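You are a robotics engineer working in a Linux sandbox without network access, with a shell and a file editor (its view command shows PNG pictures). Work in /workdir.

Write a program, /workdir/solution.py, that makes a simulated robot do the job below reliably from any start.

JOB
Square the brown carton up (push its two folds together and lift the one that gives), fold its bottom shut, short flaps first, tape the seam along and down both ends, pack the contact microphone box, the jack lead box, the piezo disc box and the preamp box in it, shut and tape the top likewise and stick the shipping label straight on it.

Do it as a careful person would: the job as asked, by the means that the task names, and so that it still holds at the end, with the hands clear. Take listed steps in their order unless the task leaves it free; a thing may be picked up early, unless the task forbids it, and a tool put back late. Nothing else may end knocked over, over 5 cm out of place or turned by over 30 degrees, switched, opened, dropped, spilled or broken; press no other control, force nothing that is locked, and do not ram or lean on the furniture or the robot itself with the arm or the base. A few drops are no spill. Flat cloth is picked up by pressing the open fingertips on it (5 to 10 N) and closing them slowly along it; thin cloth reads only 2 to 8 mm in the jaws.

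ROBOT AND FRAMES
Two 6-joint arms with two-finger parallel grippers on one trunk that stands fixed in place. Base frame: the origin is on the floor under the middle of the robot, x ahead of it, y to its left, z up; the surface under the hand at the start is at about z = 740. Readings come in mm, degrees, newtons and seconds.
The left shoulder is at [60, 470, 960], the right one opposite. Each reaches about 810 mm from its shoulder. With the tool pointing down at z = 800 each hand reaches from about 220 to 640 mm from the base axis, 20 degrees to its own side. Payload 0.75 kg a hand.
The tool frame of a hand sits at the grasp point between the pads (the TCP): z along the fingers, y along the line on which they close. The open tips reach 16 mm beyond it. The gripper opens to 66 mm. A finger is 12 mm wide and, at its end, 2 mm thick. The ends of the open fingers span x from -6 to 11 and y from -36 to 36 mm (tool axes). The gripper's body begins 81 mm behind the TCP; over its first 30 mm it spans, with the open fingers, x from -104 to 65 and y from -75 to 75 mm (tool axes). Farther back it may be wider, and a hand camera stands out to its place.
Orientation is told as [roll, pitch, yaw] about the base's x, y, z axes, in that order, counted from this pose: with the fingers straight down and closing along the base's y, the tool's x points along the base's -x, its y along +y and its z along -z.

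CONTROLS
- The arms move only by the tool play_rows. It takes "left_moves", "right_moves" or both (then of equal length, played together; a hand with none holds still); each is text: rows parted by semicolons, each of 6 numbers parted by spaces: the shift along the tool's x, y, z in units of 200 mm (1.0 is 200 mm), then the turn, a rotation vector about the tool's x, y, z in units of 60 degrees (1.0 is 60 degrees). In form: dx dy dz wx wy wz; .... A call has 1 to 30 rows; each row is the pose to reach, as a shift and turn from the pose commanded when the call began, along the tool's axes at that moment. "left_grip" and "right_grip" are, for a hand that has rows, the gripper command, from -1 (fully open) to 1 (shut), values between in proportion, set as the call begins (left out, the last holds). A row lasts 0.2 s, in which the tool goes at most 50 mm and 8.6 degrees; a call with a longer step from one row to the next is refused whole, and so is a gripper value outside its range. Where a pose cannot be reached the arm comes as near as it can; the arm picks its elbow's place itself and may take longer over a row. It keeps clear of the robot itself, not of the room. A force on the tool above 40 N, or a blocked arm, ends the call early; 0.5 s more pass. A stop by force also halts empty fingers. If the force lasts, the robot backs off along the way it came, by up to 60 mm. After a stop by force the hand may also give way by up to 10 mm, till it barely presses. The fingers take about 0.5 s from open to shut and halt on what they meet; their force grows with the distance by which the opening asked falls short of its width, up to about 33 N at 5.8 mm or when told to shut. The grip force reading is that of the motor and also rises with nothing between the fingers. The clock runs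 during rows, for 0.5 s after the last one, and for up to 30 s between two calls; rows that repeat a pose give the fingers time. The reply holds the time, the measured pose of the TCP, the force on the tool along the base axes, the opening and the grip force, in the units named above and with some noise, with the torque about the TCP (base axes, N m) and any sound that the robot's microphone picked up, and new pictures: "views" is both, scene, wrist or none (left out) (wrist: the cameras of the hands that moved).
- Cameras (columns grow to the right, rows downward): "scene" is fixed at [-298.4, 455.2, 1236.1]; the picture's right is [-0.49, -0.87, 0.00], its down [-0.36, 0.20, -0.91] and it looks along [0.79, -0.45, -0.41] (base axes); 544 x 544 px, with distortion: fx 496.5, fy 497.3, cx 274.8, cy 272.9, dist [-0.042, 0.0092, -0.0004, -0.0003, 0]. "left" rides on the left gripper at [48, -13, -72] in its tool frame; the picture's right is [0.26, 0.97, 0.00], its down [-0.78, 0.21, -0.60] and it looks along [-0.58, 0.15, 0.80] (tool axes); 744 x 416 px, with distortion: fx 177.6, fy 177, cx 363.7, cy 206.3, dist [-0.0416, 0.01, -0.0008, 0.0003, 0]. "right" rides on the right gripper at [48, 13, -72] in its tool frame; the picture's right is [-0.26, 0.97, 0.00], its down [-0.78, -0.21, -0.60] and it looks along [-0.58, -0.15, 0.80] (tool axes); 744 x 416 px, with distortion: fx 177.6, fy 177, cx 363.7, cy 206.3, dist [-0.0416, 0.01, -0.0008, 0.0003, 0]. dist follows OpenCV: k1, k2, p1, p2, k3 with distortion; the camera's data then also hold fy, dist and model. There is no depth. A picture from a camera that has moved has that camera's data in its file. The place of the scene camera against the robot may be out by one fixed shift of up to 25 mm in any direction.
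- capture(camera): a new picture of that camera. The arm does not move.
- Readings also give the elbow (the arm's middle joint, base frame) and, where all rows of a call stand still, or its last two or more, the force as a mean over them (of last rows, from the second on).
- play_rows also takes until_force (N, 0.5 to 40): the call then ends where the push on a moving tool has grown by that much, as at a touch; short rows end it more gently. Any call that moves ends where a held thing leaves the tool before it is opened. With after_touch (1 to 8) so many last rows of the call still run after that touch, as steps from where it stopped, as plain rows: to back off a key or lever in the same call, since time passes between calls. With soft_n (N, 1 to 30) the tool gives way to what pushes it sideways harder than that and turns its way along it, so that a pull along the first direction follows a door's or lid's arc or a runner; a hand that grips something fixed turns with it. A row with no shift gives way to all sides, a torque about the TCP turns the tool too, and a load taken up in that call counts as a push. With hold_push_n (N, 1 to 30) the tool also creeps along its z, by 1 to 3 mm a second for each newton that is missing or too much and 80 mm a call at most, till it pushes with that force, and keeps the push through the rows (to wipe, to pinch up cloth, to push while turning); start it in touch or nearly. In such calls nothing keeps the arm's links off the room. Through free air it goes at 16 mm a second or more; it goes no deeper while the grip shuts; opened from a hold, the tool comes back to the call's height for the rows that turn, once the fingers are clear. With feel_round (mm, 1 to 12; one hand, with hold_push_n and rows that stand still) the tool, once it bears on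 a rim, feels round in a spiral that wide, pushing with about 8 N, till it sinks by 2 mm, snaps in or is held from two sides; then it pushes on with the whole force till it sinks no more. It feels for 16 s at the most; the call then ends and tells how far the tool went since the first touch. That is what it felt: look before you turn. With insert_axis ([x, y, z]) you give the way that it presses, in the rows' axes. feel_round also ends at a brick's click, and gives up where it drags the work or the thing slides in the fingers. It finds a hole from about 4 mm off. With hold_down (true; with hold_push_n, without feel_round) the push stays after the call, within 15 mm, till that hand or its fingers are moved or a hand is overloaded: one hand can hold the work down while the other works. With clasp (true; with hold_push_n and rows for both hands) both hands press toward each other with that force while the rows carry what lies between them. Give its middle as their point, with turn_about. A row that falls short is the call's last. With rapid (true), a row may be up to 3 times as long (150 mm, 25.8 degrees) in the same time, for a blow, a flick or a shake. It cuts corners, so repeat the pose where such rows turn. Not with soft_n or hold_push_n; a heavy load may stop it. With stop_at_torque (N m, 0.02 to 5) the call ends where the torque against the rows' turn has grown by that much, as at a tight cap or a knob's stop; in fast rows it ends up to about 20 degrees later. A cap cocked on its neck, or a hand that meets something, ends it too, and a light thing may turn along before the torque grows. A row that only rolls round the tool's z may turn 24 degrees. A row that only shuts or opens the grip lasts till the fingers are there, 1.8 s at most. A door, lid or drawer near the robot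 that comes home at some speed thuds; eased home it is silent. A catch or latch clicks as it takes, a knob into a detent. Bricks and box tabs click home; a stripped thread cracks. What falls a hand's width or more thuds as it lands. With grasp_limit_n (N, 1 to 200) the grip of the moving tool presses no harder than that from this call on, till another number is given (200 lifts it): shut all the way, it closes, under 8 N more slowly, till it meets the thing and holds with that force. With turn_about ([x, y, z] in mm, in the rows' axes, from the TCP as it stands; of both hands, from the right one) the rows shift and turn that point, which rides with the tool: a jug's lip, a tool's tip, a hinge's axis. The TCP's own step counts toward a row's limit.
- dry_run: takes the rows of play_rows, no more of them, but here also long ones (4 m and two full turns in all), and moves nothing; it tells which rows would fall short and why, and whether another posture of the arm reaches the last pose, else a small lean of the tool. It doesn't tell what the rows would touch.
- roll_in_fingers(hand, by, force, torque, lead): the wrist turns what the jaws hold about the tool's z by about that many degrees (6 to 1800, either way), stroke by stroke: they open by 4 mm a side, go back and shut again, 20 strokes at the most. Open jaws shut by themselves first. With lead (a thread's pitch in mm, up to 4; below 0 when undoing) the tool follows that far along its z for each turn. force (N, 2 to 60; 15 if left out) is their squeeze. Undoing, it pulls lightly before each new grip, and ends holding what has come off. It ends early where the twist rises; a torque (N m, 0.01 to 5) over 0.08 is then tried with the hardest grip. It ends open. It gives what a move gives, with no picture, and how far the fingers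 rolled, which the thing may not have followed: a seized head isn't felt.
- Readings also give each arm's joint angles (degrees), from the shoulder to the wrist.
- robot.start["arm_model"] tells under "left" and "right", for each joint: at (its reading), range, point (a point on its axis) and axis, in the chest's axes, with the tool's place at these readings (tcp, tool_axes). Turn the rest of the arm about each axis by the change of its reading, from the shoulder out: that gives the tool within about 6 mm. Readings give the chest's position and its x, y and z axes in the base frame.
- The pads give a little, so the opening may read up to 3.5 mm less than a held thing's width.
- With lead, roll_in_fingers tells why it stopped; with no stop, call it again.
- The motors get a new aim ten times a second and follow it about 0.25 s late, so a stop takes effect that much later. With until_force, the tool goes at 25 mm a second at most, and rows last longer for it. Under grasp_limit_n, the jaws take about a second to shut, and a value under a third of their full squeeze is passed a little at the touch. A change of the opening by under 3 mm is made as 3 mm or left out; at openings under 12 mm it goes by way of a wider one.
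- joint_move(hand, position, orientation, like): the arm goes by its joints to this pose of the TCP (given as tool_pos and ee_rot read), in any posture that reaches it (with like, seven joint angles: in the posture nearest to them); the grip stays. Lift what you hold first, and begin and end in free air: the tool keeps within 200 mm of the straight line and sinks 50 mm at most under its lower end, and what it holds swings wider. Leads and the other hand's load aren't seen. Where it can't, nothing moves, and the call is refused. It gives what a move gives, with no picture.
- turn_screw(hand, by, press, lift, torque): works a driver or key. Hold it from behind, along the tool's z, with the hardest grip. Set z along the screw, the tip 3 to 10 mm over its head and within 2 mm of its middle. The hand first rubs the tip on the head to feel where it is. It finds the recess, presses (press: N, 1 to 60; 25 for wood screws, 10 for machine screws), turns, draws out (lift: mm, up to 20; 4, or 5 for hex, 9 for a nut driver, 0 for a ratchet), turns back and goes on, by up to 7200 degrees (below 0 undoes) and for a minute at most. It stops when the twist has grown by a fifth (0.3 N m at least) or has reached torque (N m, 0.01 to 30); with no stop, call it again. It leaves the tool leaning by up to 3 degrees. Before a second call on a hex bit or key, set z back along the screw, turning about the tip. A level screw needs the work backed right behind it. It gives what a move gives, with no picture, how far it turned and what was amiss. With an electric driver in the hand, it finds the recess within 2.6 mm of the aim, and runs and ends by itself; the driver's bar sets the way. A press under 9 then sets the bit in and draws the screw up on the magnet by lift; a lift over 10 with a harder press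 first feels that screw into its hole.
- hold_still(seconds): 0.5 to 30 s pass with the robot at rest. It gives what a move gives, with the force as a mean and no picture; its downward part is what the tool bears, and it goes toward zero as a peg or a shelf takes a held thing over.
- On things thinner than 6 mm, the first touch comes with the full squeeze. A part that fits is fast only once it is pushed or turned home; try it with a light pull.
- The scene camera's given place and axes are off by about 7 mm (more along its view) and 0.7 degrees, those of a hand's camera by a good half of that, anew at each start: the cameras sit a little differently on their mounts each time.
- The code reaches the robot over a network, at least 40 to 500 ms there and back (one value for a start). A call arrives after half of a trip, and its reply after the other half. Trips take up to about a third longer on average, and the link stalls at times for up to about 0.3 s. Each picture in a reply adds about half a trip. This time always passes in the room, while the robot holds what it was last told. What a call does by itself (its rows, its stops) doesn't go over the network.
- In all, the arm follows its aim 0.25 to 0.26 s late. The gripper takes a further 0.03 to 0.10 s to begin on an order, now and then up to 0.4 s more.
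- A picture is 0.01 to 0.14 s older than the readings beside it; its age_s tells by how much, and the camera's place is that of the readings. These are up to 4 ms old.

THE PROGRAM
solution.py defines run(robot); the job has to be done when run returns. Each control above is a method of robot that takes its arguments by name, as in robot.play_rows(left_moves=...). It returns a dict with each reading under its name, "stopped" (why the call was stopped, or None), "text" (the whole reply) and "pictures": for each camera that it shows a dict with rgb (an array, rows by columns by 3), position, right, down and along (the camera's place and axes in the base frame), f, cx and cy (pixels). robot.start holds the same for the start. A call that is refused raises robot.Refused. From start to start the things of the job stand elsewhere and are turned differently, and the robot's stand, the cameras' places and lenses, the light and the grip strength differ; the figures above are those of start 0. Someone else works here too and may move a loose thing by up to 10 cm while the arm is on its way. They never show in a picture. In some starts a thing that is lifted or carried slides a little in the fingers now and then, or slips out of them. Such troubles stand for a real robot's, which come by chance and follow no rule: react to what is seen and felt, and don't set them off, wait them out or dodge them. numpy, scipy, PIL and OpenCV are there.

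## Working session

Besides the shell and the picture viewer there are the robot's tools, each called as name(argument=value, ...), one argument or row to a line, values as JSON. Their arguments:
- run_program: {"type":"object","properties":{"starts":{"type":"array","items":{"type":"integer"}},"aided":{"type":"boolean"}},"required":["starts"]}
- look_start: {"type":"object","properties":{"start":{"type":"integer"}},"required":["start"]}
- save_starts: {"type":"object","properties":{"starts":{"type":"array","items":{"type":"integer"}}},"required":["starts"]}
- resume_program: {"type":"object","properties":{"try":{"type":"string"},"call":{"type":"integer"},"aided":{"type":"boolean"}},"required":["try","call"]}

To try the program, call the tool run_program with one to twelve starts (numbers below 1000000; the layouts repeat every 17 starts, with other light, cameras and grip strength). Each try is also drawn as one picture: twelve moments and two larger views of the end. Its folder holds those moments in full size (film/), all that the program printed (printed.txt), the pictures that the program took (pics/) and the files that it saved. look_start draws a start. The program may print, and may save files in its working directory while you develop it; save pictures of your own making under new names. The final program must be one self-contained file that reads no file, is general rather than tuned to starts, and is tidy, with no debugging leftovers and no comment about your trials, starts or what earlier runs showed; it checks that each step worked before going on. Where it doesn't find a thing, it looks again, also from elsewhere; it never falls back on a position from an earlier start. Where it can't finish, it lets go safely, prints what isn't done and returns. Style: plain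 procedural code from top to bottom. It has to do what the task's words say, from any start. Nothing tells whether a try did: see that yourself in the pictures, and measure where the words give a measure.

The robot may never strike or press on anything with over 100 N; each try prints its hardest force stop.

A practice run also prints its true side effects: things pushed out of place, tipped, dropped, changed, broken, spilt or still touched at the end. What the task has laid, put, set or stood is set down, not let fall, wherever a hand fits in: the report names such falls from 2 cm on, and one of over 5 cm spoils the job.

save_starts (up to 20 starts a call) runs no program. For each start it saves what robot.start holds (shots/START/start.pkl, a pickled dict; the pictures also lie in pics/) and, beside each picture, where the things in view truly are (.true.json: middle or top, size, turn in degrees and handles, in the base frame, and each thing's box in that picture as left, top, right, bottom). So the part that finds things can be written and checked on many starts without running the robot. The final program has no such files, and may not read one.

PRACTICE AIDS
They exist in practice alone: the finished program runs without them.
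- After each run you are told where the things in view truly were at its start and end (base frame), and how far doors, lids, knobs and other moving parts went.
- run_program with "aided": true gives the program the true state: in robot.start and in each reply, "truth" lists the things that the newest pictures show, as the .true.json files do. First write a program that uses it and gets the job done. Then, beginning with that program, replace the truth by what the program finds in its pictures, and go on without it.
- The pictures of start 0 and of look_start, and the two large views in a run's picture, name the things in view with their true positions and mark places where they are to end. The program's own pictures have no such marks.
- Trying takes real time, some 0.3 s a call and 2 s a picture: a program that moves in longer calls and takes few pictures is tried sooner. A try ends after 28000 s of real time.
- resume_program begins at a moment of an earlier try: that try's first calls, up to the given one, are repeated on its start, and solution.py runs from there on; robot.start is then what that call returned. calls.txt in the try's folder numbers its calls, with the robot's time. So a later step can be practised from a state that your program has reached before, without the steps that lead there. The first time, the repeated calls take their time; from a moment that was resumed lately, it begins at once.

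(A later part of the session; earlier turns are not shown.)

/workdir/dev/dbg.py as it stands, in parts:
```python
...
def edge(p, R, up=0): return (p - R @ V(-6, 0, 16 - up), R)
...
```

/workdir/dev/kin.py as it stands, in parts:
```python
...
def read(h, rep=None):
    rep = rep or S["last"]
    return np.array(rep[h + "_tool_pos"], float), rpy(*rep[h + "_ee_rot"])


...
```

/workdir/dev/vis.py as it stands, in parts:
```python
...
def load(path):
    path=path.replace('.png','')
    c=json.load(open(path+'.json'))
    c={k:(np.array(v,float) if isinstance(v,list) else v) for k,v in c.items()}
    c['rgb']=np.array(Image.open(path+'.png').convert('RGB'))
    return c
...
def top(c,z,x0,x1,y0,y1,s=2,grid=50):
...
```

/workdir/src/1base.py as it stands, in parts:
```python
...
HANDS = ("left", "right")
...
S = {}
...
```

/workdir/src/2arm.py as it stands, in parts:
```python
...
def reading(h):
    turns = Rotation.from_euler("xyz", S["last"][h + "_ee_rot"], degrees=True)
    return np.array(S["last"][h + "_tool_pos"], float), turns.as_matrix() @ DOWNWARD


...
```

```bash
cd /workdir && cat dev/vis.py dev/mont.py; python3 - <<'E'
import pickle, numpy as np, json
sh = pickle.load(open('runs/054_start0/shots.pkl','rb'))
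print(len(sh), [s['cam'] for s in sh])
p = sh[3]['pic']; print({k:(v if k!='rgb' else v.shape) for k,v in p.items()})
for t in sh[0]['truth']: print(json.dumps(t)[:330])
E
```

```text
import json, numpy as np, cv2
from PIL import Image
def load(path):
    path=path.replace('.png','')
    c=json.load(open(path+'.json'))
    c={k:(np.array(v,float) if isinstance(v,list) else v) for k,v in c.items()}
    c['rgb']=np.array(Image.open(path+'.png').convert('RGB'))
    return c
def proj(c,P):
    d=np.asarray(P,float)-c['position']
    z=d@c['along']; z=np.where(z>1,z,1e-3)
    x=d@c['right']/z; y=d@c['down']/z
    k1,k2,p1,p2,k3=c['dist']; r2=np.minimum(x*x+y*y,20); f=1+k1*r2+k2*r2*r2
    return np.stack([c['cx']+c['f']*(x*f+2*p1*x*y+p2*(r2+2*x*x)), c['cy']+c['fy']*(y*f+p1*(r2+2*y*y)+2*p2*x*y)],-1)
def ray(c,uv):
    uv=np.asarray(uv,float).reshape(-1,1,2)
    K=np.array([[c['f'],0,c['cx']],[0,c['fy'],c['cy']],[0,0,1]])
    n=cv2.undistortPointsIter(uv,K,c['dist'],None,None,(3,50,1e-8)).reshape(-1,2)
    return n[:,:1]*c['right']+n[:,1:]*c['down']+c['along']
def onz(c,uv,z):
    r=ray(c,uv); return c['position']+r*((z-c['position'][2])/r[:,2])[:,None]
def top(c,z,x0,x1,y0,y1,s=2,grid=50):
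    xs=x1-np.arange(int((x1-x0)*s))/s; ys=y1-np.arange(int((y1-y0)*s))/s
    X,Y=np.meshgrid(xs,ys,indexing='ij')
    uv=proj(c,np.stack([X,Y,X*0+z],-1)).astype(np.float32)
    im=cv2.remap(c['rgb'],uv[...,0],uv[...,1],cv2.INTER_CUBIC)
    if grid:
        for x in range(int(np.ceil(x0/grid))*grid,int(x1),grid):
            r=int((x1-x)*s); im[r:r+1,::4]=(0,255,255); cv2.putText(im,str(x),(2,r-2),0,0.4,(0,255,255),1)
        for y in range(int(np.ceil(y0/grid))*grid,int(y1),grid):
            r=int((y1-y)*s); im[::4,r:r+1]=(0,255,255); cv2.putText(im,str(y),(r+2,12),0,0.4,(0,255,255),1)
    return im
import sys
from PIL import Image, ImageDraw
def mont(files, cols=2, scale=1.0, out='/workdir/v/m.png'):
    ims=[]
    for f in files:
        crop=None
        if '@' in f:
            f,c=f.split('@'); crop=tuple(int(v) for v in c.split(','))
        im=Image.open(f).convert('RGB')
        if crop: im=im.crop(crop)
        im=im.resize((int(im.width*scale),int(im.height*scale)),Image.LANCZOS)
        ImageDraw.Draw(im).text((3,3),f.split('/')[-1],fill=(255,0,255))
        ims.append(im)
    w=max(i.width for i in ims); h=max(i.height for i in ims)
    rows=(len(ims)+cols-1)//cols
    M=Image.new('RGB',(w*min(cols,len(ims)),h*rows))
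    for k,i in enumerate(ims): M.paste(i,(w*(k%cols),h*(k//cols)))
    M.save(out)
if __name__=='__main__':
    mont(sys.argv[3:],int(sys.argv[1]),float(sys.argv[2]))
28 ['scene', 'left', 'right', 'left', 'right', 'left', 'right', 'left', 'right', 'left', 'right', 'left', 'right', 'left', 'right', 'left', 'right', 'left', 'right', 'left', 'right', 'left', 'right', 'left', 'right', 'left', 'right', 'scene']
{'position': array([287.4,  50.3, 968.1]), 'right': array([0.7761, 0.4   , 0.4875]), 'down': array([ 0.1903, -0.8856,  0.4236]), 'along': array([ 0.6012, -0.236 , -0.7635]), 'f': 177.6, 'cx': 363.7, 'cy': 206.3, 'fy': 177.0, 'dist': array([-0.0416,  0.01  , -0.0008,  0.0003,  0.    ]), 'model': 'radial', 'age_s': 0.032, 'rgb': (416, 744, 3)}
{"name": "brown carton", "centre": [424.0, 85.0, 742.0], "size": [210.0, 96.0, 4.0], "yaw": -90.0, "tilt": 0, "foot_top_z": [740.0, 743.0]}
{"name": "contact microphone box", "centre": [418.0, 416.0, 767.0], "size": [52.0, 78.0, 36.0], "yaw": 76.0, "tilt": 0, "foot_top_z": [749.0, 785.0]}
{"name": "brown carton inside", "top": [382.0, 85.0, 818.0], "size": [198.0, 138.0], "yaw": -90.0}
{"name": "jack lead box", "centre": [453.0, 251.0, 764.0], "size": [50.0, 84.0, 32.0], "yaw": -176.0, "tilt": 11, "foot_top_z": [740.0, 788.0]}
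{"name": "piezo disc box", "centre": [603.0, 314.0, 762.0], "size": [48.0, 62.0, 28.0], "yaw": 47.0, "tilt": 13, "foot_top_z": [740.0, 784.0]}
{"name": "preamp box", "centre": [312.0, 270.0, 766.0], "size": [46.0, 66.0, 34.0], "yaw": 41.0, "tilt": 0, "foot_top_z": [749.0, 783.0]}
{"name": "shipping label", "centre": [427.0, -441.0, 815.0], "size": [76.0, 114.0, 0.0], "yaw": -84.0, "tilt": 0, "foot_top_z": [814.0, 816.0]}
{"name": "brown carton back bottom flap", "centre": [338.0, -65.0, 751.0], "handles": [[308.0, -99.0, 751.0]], "moves": "turns", "axis": [0.0, -1.0, 0.0], "pivot": [376.0, -65.0, 751.0], "now": 0.0, "shut_open": [90.0, 0.0]}
{"name": "brown carton back wall", "centre": [425.0, -65.0, 751.0], "moves": "turns", "axis": [-1.0, 0.0, 0.0], "pivot": [425.0, -170.0, 749.0], "now": 178.0, "shut_open": [90.0, 0.0]}
{"name": "brown carton right bottom flap", "centre": [342.0, -95.0, 744.0], "handles": [[312.0, -71.0, 744.0]], "moves": "turns", "axis": [0.0, 1.0, -0.03], "pivot": [380.0, -95.0, 744.0], "now": -0.0, "shut_open": [90.0, 0.0]}
{"name": "brown carton front bottom flap", "centre": [338.0, 85.0, 742.0], "handles": [[308.0, 119.0, 742.0]], "moves": "turns", "axis": [0.0, 1.0, 0.0], "pivot": [376.0, 85.0, 742.0], "now": 0.0, "shut_open": [90.0, 0.0]}
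{"name": "brown carton left bottom flap", "centre": [342.0, 115.0, 748.0], "handles": [[312.0, 91.0, 749.0]], "moves": "turns", "axis": [0.0, -1.0, 0.03], "pivot": [380.0, 115.0, 748.0], "now": 0.0, "shut_open": [90.0, 0.0]}
{"name": "brown carton back top flap", "centre": [511.0, -65.0, 751.0], "handles": [[541.0, -65.0, 751.0]], "moves": "turns", "axis": [0.0, 1.0, 0.0], "pivot": [473.0, -65.0, 751.0], "now": 0.0, "shut_open": [90.0, 0.0]}
{"name": "brown carton left wall", "centre": [424.0, 115.0, 748.0], "moves": "turns", "axis": [-1.0, 0.0, 0.0], "pivot": [424.0, 40.0, 749.0], "now": 2.0, "shut_open": [90.0, 0.0]}
{"name": "brown carton front top flap", "centre": [511.0, 85.0, 742.0], "handles": [[541.0, 85.0, 742.0]], "moves": "turns", "axis": [0.0, -1.0, 0.0], "pivot": [473.0, 85.0, 742.0], "now": 0.0, "shut_open": [90.0, 0.0]}
{"name": "brown carton left top flap", "centre": [507.0, 115.0, 748.0], "handles": [[537.0, 115.0, 748.0]], "moves": "turns", "axis": [0.0, 1.0, -0.03], "pivot": [469.0, 115.0, 748.0], "now": 0.0, "shut_open": [90.0, 0.0]}
```

View /workdir/start0/pics/000_scene.png

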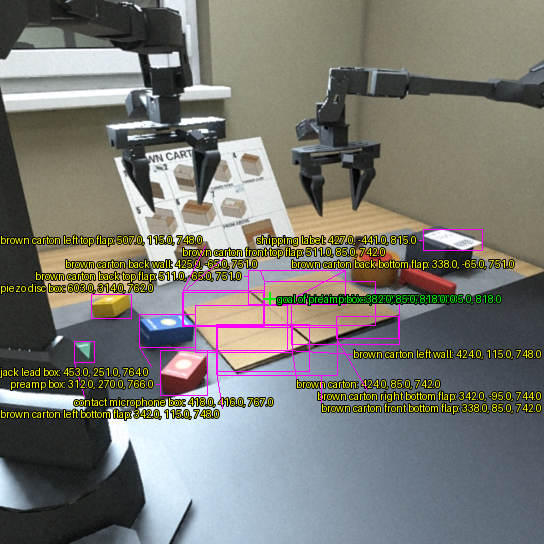

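```bash
cd /workdir && python3 - <<'E'
import pickle, numpy as np, json
from PIL import Image
import os
for s in (0,2,10,12,16):
    sh = pickle.load(open(f'runs/054_start{s}/shots.pkl','rb'))
    os.makedirs(f'v/d{s}',exist_ok=True)
    for i,x in enumerate(sh): Image.fromarray(x['pic']['rgb']).save(f'v/d{s}/{i:02d}.png')
    print(s, [(round(x['pic']['f'],1), round(x['pic']['cx'],1), round(x['pic']['cy'],1), x['pic']['rgb'].shape[:2]) for x in sh[:3]])
names=set()
for x in sh:
    for t in x['truth']:
        if t['name'] not in names and not t['name'].startswith('brown'):
            names.add(t['name']); print(json.dumps(t)[:250])
E
python3 dev/mont.py 2 1 v/d0/03.png v/d0/06.png v/d0/21.png v/d0/22.png v/d0/24.png v/d0/26.png
```

```text
0 [(496.5, 274.8, 272.9, (544, 544)), (177.6, 363.7, 206.3, (416, 744)), (177.6, 363.7, 206.3, (416, 744))]
2 [(475.2, 274.8, 272.9, (544, 544)), (177.6, 363.7, 206.3, (416, 744)), (177.6, 363.7, 206.3, (416, 744))]
10 [(471.4, 274.8, 272.9, (544, 544)), (177.6, 363.7, 206.3, (416, 744)), (177.6, 363.7, 206.3, (416, 744))]
12 [(549.5, 274.8, 272.9, (544, 544)), (177.6, 363.7, 206.3, (416, 744)), (177.6, 363.7, 206.3, (416, 744))]
16 [(495.8, 274.8, 272.9, (544, 544)), (177.6, 363.7, 206.3, (416, 744)), (177.6, 363.7, 206.3, (416, 744))]
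{"name": "contact microphone box", "centre": [512.0, 381.0, 767.0], "size": [52.0, 78.0, 36.0], "yaw": -77.0, "tilt": 0, "foot_top_z": [749.0, 785.0]}
{"name": "jack lead box", "centre": [381.0, 328.0, 765.0], "size": [50.0, 84.0, 32.0], "yaw": -28.0, "tilt": 0, "foot_top_z": [749.0, 781.0]}
{"name": "piezo disc box", "centre": [637.0, 232.0, 761.0], "size": [48.0, 62.0, 28.0], "yaw": 45.0, "tilt": 11, "foot_top_z": [740.0, 783.0]}
{"name": "preamp box", "centre": [499.0, 203.0, 764.0], "size": [46.0, 66.0, 34.0], "yaw": 88.0, "tilt": 14, "foot_top_z": [740.0, 788.0]}
{"name": "shipping label", "centre": [454.0, -485.0, 815.0], "size": [76.0, 114.0, 0.0], "yaw": -79.0, "tilt": 0, "foot_top_z": [814.0, 816.0]}
{"name": "order board", "centre": [502.0, 316.0, 744.0], "size": [200.0, 300.0, 9.0], "yaw": -78.0, "tilt": 0, "foot_top_z": [740.0, 749.0]}
{"name": "red tape gun", "centre": [477.0, -323.0, 769.0], "size": [307.0, 125.0, 58.0], "yaw": 6.0, "tilt": 0, "foot_top_z": [740.0, 798.0], "handles": [[386.0, -350.0, 769.0]]}
{"name": "label feeder", "centre": [480.0, -480.0, 777.0], "size": [120.0, 118.0, 75.0], "yaw": -79.0, "tilt": 0, "foot_top_z": [740.0, 815.0]}
```

View /workdir/v/m.png

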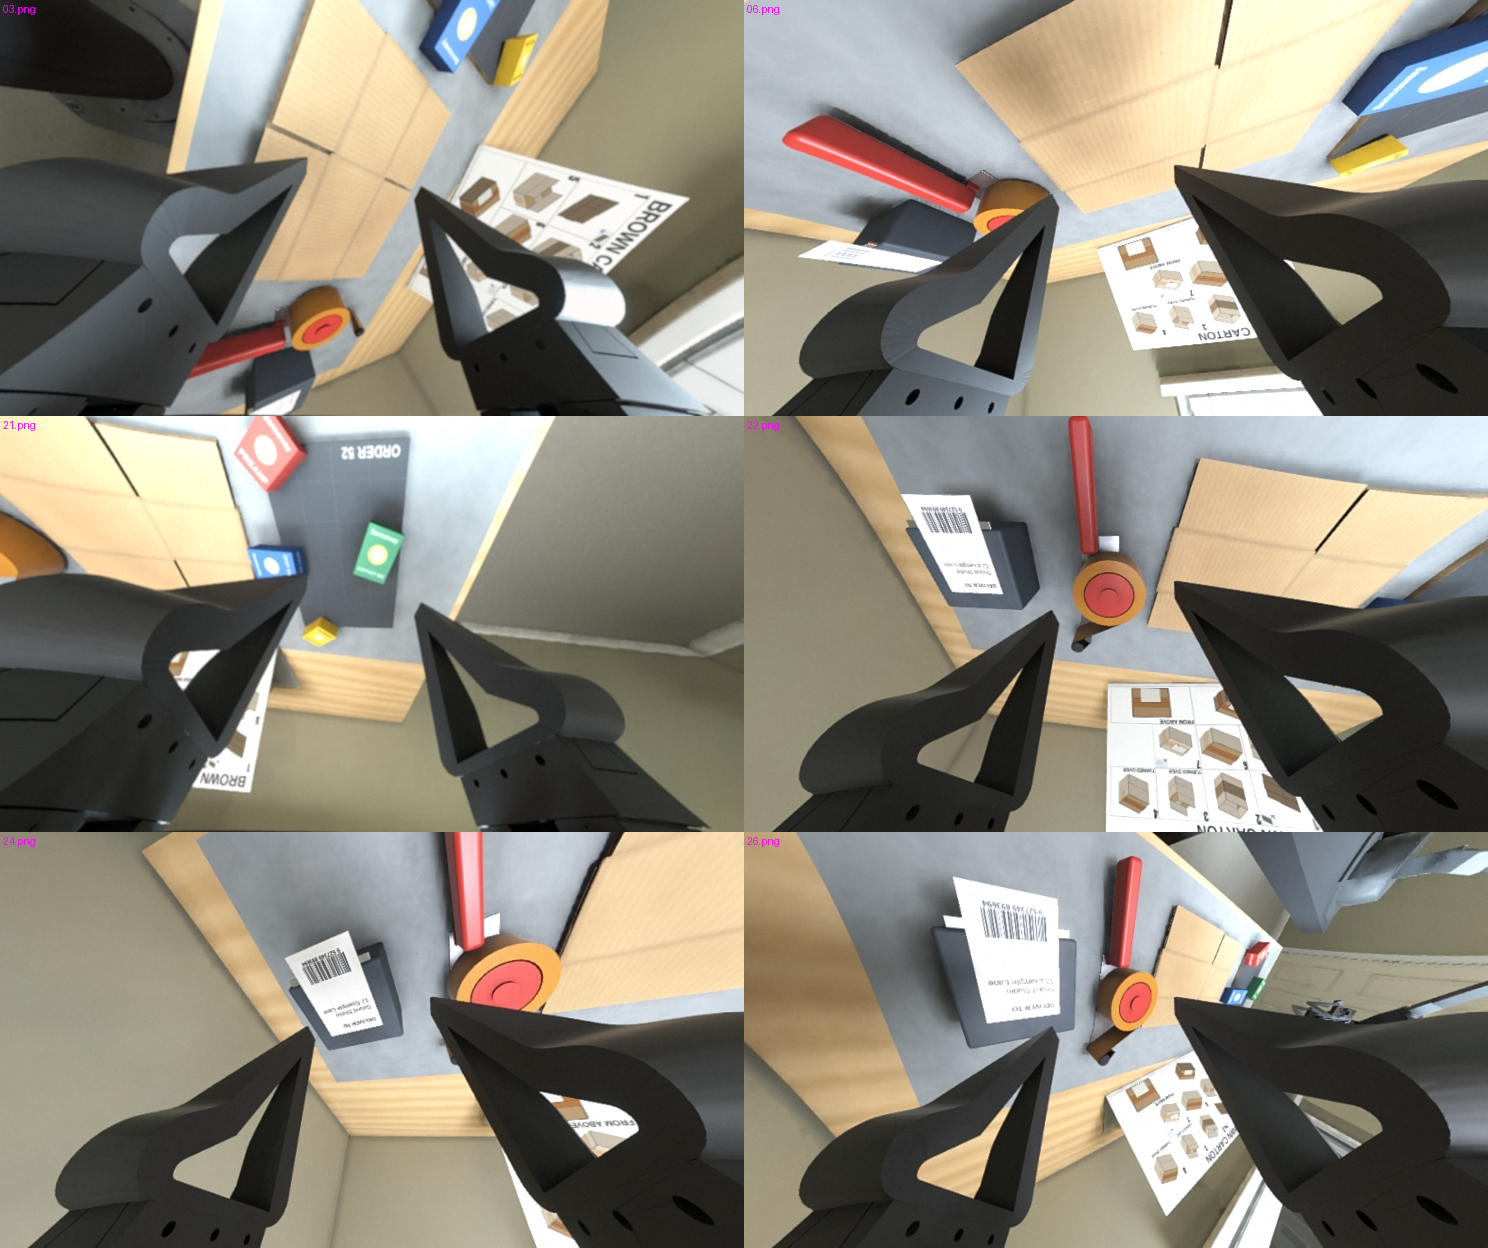

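```bash
cd /workdir && python3 - <<'E'
import pickle, numpy as np, json
exec(open('src/1base.py').read()); exec(open('src/2arm.py').read())
np.set_printoptions(precision=2, suppress=True, linewidth=200)
for s in range(17):
    st = pickle.load(open(f'shots/{s}/start.pkl','rb'))
    S['last']=st
    o=''
    for h in HANDS:
        p,R=reading(h); c=st['pictures'][h]
        o+=f" {R.T@(c['position']-p)} {R.T@c['along']}"
    c=st['pictures']['scene']
    print(s,o,c['position'].round(),c['along'],round(c['f']), np.round(st['chest position'],1))
E
python3 dev/mont.py 6 0.47 $(for s in $(seq 0 16); do echo shots/$s/pics/000_scene.png; done)
```

```text
0  [ 48.21 -11.73 -73.39] [-0.58  0.15  0.8 ] [ 47.97  12.94 -72.97] [-0.58 -0.15  0.8 ] [-298.  455. 1236.] [ 0.79 -0.45 -0.41] 496 [  0.1   0.1 960. ]
1  [ 47.53 -12.41 -73.71] [-0.58  0.15  0.8 ] [ 48.39  12.45 -73.06] [-0.58 -0.15  0.8 ] [ 329. 1205. 1430.] [ 0.06 -0.87 -0.48] 669 [ -0.1   0.  959.9]
2  [ 48.84 -12.67 -73.08] [-0.58  0.15  0.8 ] [ 48.34  12.81 -72.87] [-0.58 -0.15  0.8 ] [ 289.   11. 1824.] [ 0.13 -0.01 -0.99] 475 [ -0.1  -0.2 960. ]
3  [ 49.   -12.41 -73.57] [-0.58  0.15  0.8 ] [ 48.19  13.1  -73.01] [-0.58 -0.15  0.8 ] [  83.  815. 1203.] [ 0.4  -0.81 -0.43] 518 [ -0.1  -0.1 960. ]
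4  [ 48.81 -12.06 -73.35] [-0.58  0.15  0.8 ] [ 48.09  12.82 -73.09] [-0.58 -0.15  0.8 ] [  59. 1144. 1374.] [ 0.28 -0.85 -0.45] 688 [ -0.    0.2 959.8]
5  [ 47.7  -13.53 -73.39] [-0.58  0.15  0.8 ] [ 48.6   12.56 -73.25] [-0.58 -0.15  0.8 ] [  15.  795. 1230.] [ 0.49 -0.73 -0.48] 617 [  0.    0.  959.9]
6  [ 48.53 -13.84 -73.78] [-0.58  0.15  0.8 ] [ 48.34  12.9  -73.48] [-0.58 -0.15  0.8 ] [ 170.  -37. 1816.] [ 0.23  0.03 -0.97] 453 [ -0.   -0.1 960.2]
7  [ 47.87 -12.94 -73.34] [-0.58  0.15  0.8 ] [ 48.26  12.63 -72.77] [-0.58 -0.15  0.8 ] [  65. 1164. 1229.] [ 0.31 -0.9  -0.31] 688 [  0.2   0.1 960. ]
8  [ 47.8  -12.41 -73.69] [-0.58  0.15  0.8 ] [ 48.42  12.42 -73.1 ] [-0.58 -0.15  0.8 ] [ 300.  861. 1273.] [ 0.1  -0.83 -0.55] 510 [  0.1   0.1 960. ]
9  [ 48.27 -13.5  -73.29] [-0.58  0.15  0.8 ] [ 48.47  12.76 -72.84] [-0.58 -0.15  0.8 ] [ 239.  898. 1228.] [ 0.2  -0.85 -0.49] 565 [  0.1  -0.  960.1]
10  [ 48.68 -13.4  -73.37] [-0.58  0.15  0.8 ] [ 48.29  12.95 -73.07] [-0.58 -0.15  0.8 ] [-357.  390. 1201.] [ 0.84 -0.41 -0.35] 471 [ -0.    0.1 960.2]
11  [ 47.95 -12.42 -73.24] [-0.58  0.15  0.8 ] [ 48.34  12.43 -73.04] [-0.58 -0.15  0.8 ] [ 129.  701. 1192.] [ 0.33 -0.82 -0.48] 533 [ -0.    0.1 960.1]
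12  [ 47.77 -13.44 -73.44] [-0.58  0.15  0.8 ] [ 48.59  12.91 -72.91] [-0.58 -0.15  0.8 ] [ 148.  806. 1289.] [ 0.28 -0.77 -0.57] 550 [  0.1  -0.1 959.8]
13  [ 48.25 -12.12 -73.23] [-0.58  0.15  0.8 ] [ 48.37  12.7  -73.09] [-0.58 -0.15  0.8 ] [ -33.  670. 1269.] [ 0.5  -0.68 -0.54] 586 [ -0.   -0.1 960. ]
14  [ 47.92 -13.52 -73.01] [-0.58  0.15  0.8 ] [ 48.26  12.81 -72.89] [-0.58 -0.15  0.8 ] [ 234.  883. 1181.] [ 0.23 -0.89 -0.4 ] 525 [ -0.1   0.1 959.9]
15  [ 47.9  -12.67 -73.03] [-0.58  0.15  0.8 ] [ 48.34  12.55 -73.13] [-0.58 -0.15  0.8 ] [  23.  823. 1087.] [ 0.5  -0.81 -0.3 ] 644 [ -0.2  -0.1 960.1]
16  [ 47.78 -12.84 -73.54] [-0.58  0.15  0.8 ] [ 48.59  12.82 -73.39] [-0.58 -0.15  0.8 ] [ 276.   41. 1802.] [ 0.2  -0.09 -0.98] 496 [  0.   -0.  960.1]
```

View /workdir/v/m.png

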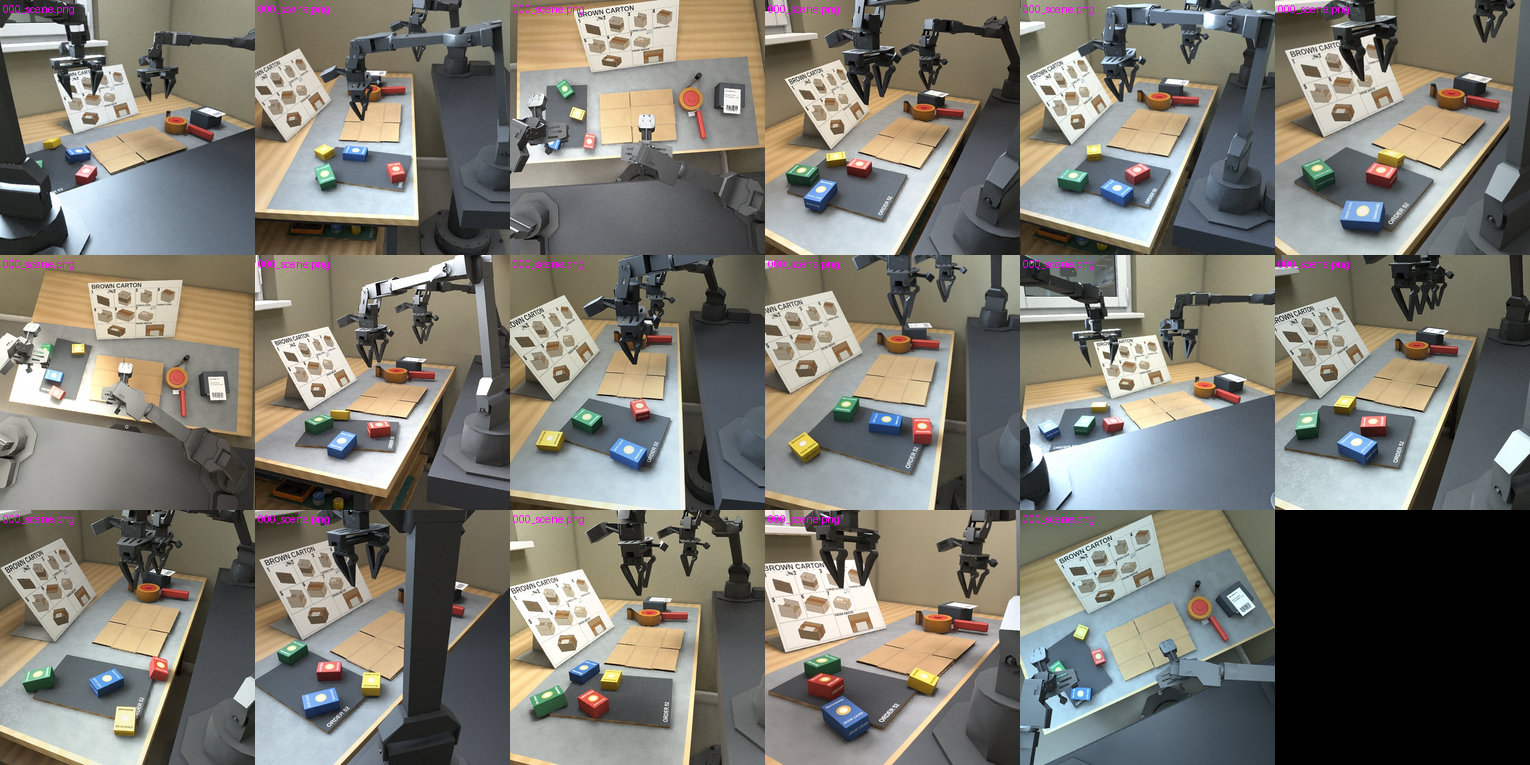

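```bash
cd /workdir
cat > dev/b1.py <<'E'
import pickle, json, sys
sys.path.insert(0,'dev')
for f in ('1base','2arm','3shapes','4route'): exec(open(f'src/{f}.py').read())
import vis
from PIL import Image
import matplotlib; matplotlib.use('Agg'); import matplotlib.pyplot as plt
E
python3 -c "import matplotlib; print(matplotlib.__version__)"; cat > dev/b1.py <<'E'
import pickle, json, sys
sys.path.insert(0,'dev')
for f in ('1base','2arm','3shapes','4route'): exec(open(f'src/{f}.py').read())
import vis
from PIL import Image
tiles=[]
for s in range(17):
    c=vis.load(f'shots/{s}/pics/000_scene')
    T={t['name']:t for t in json.load(open(f'shots/{s}/pics/000_scene.true.json'))['things']}
    X,Y=T['brown carton left wall']['centre'][:2]
    im=vis.top(c,745,200,750,-600,550,0.42,0)
    tiles.append(im)
tiles.append(tiles[0]*0)
Image.fromarray(np.vstack([np.hstack(tiles[i:i+3]) for i in range(0,18,3)])).save('v/m.png')
E
python3 dev/b1.py
```

```text
Traceback (most recent call last):
  File "<string>", line 1, in <module>
    import matplotlib; print(matplotlib.__version__)
    ^^^^^^^^^^^^^^^^^
ModuleNotFoundError: No module named 'matplotlib'
```

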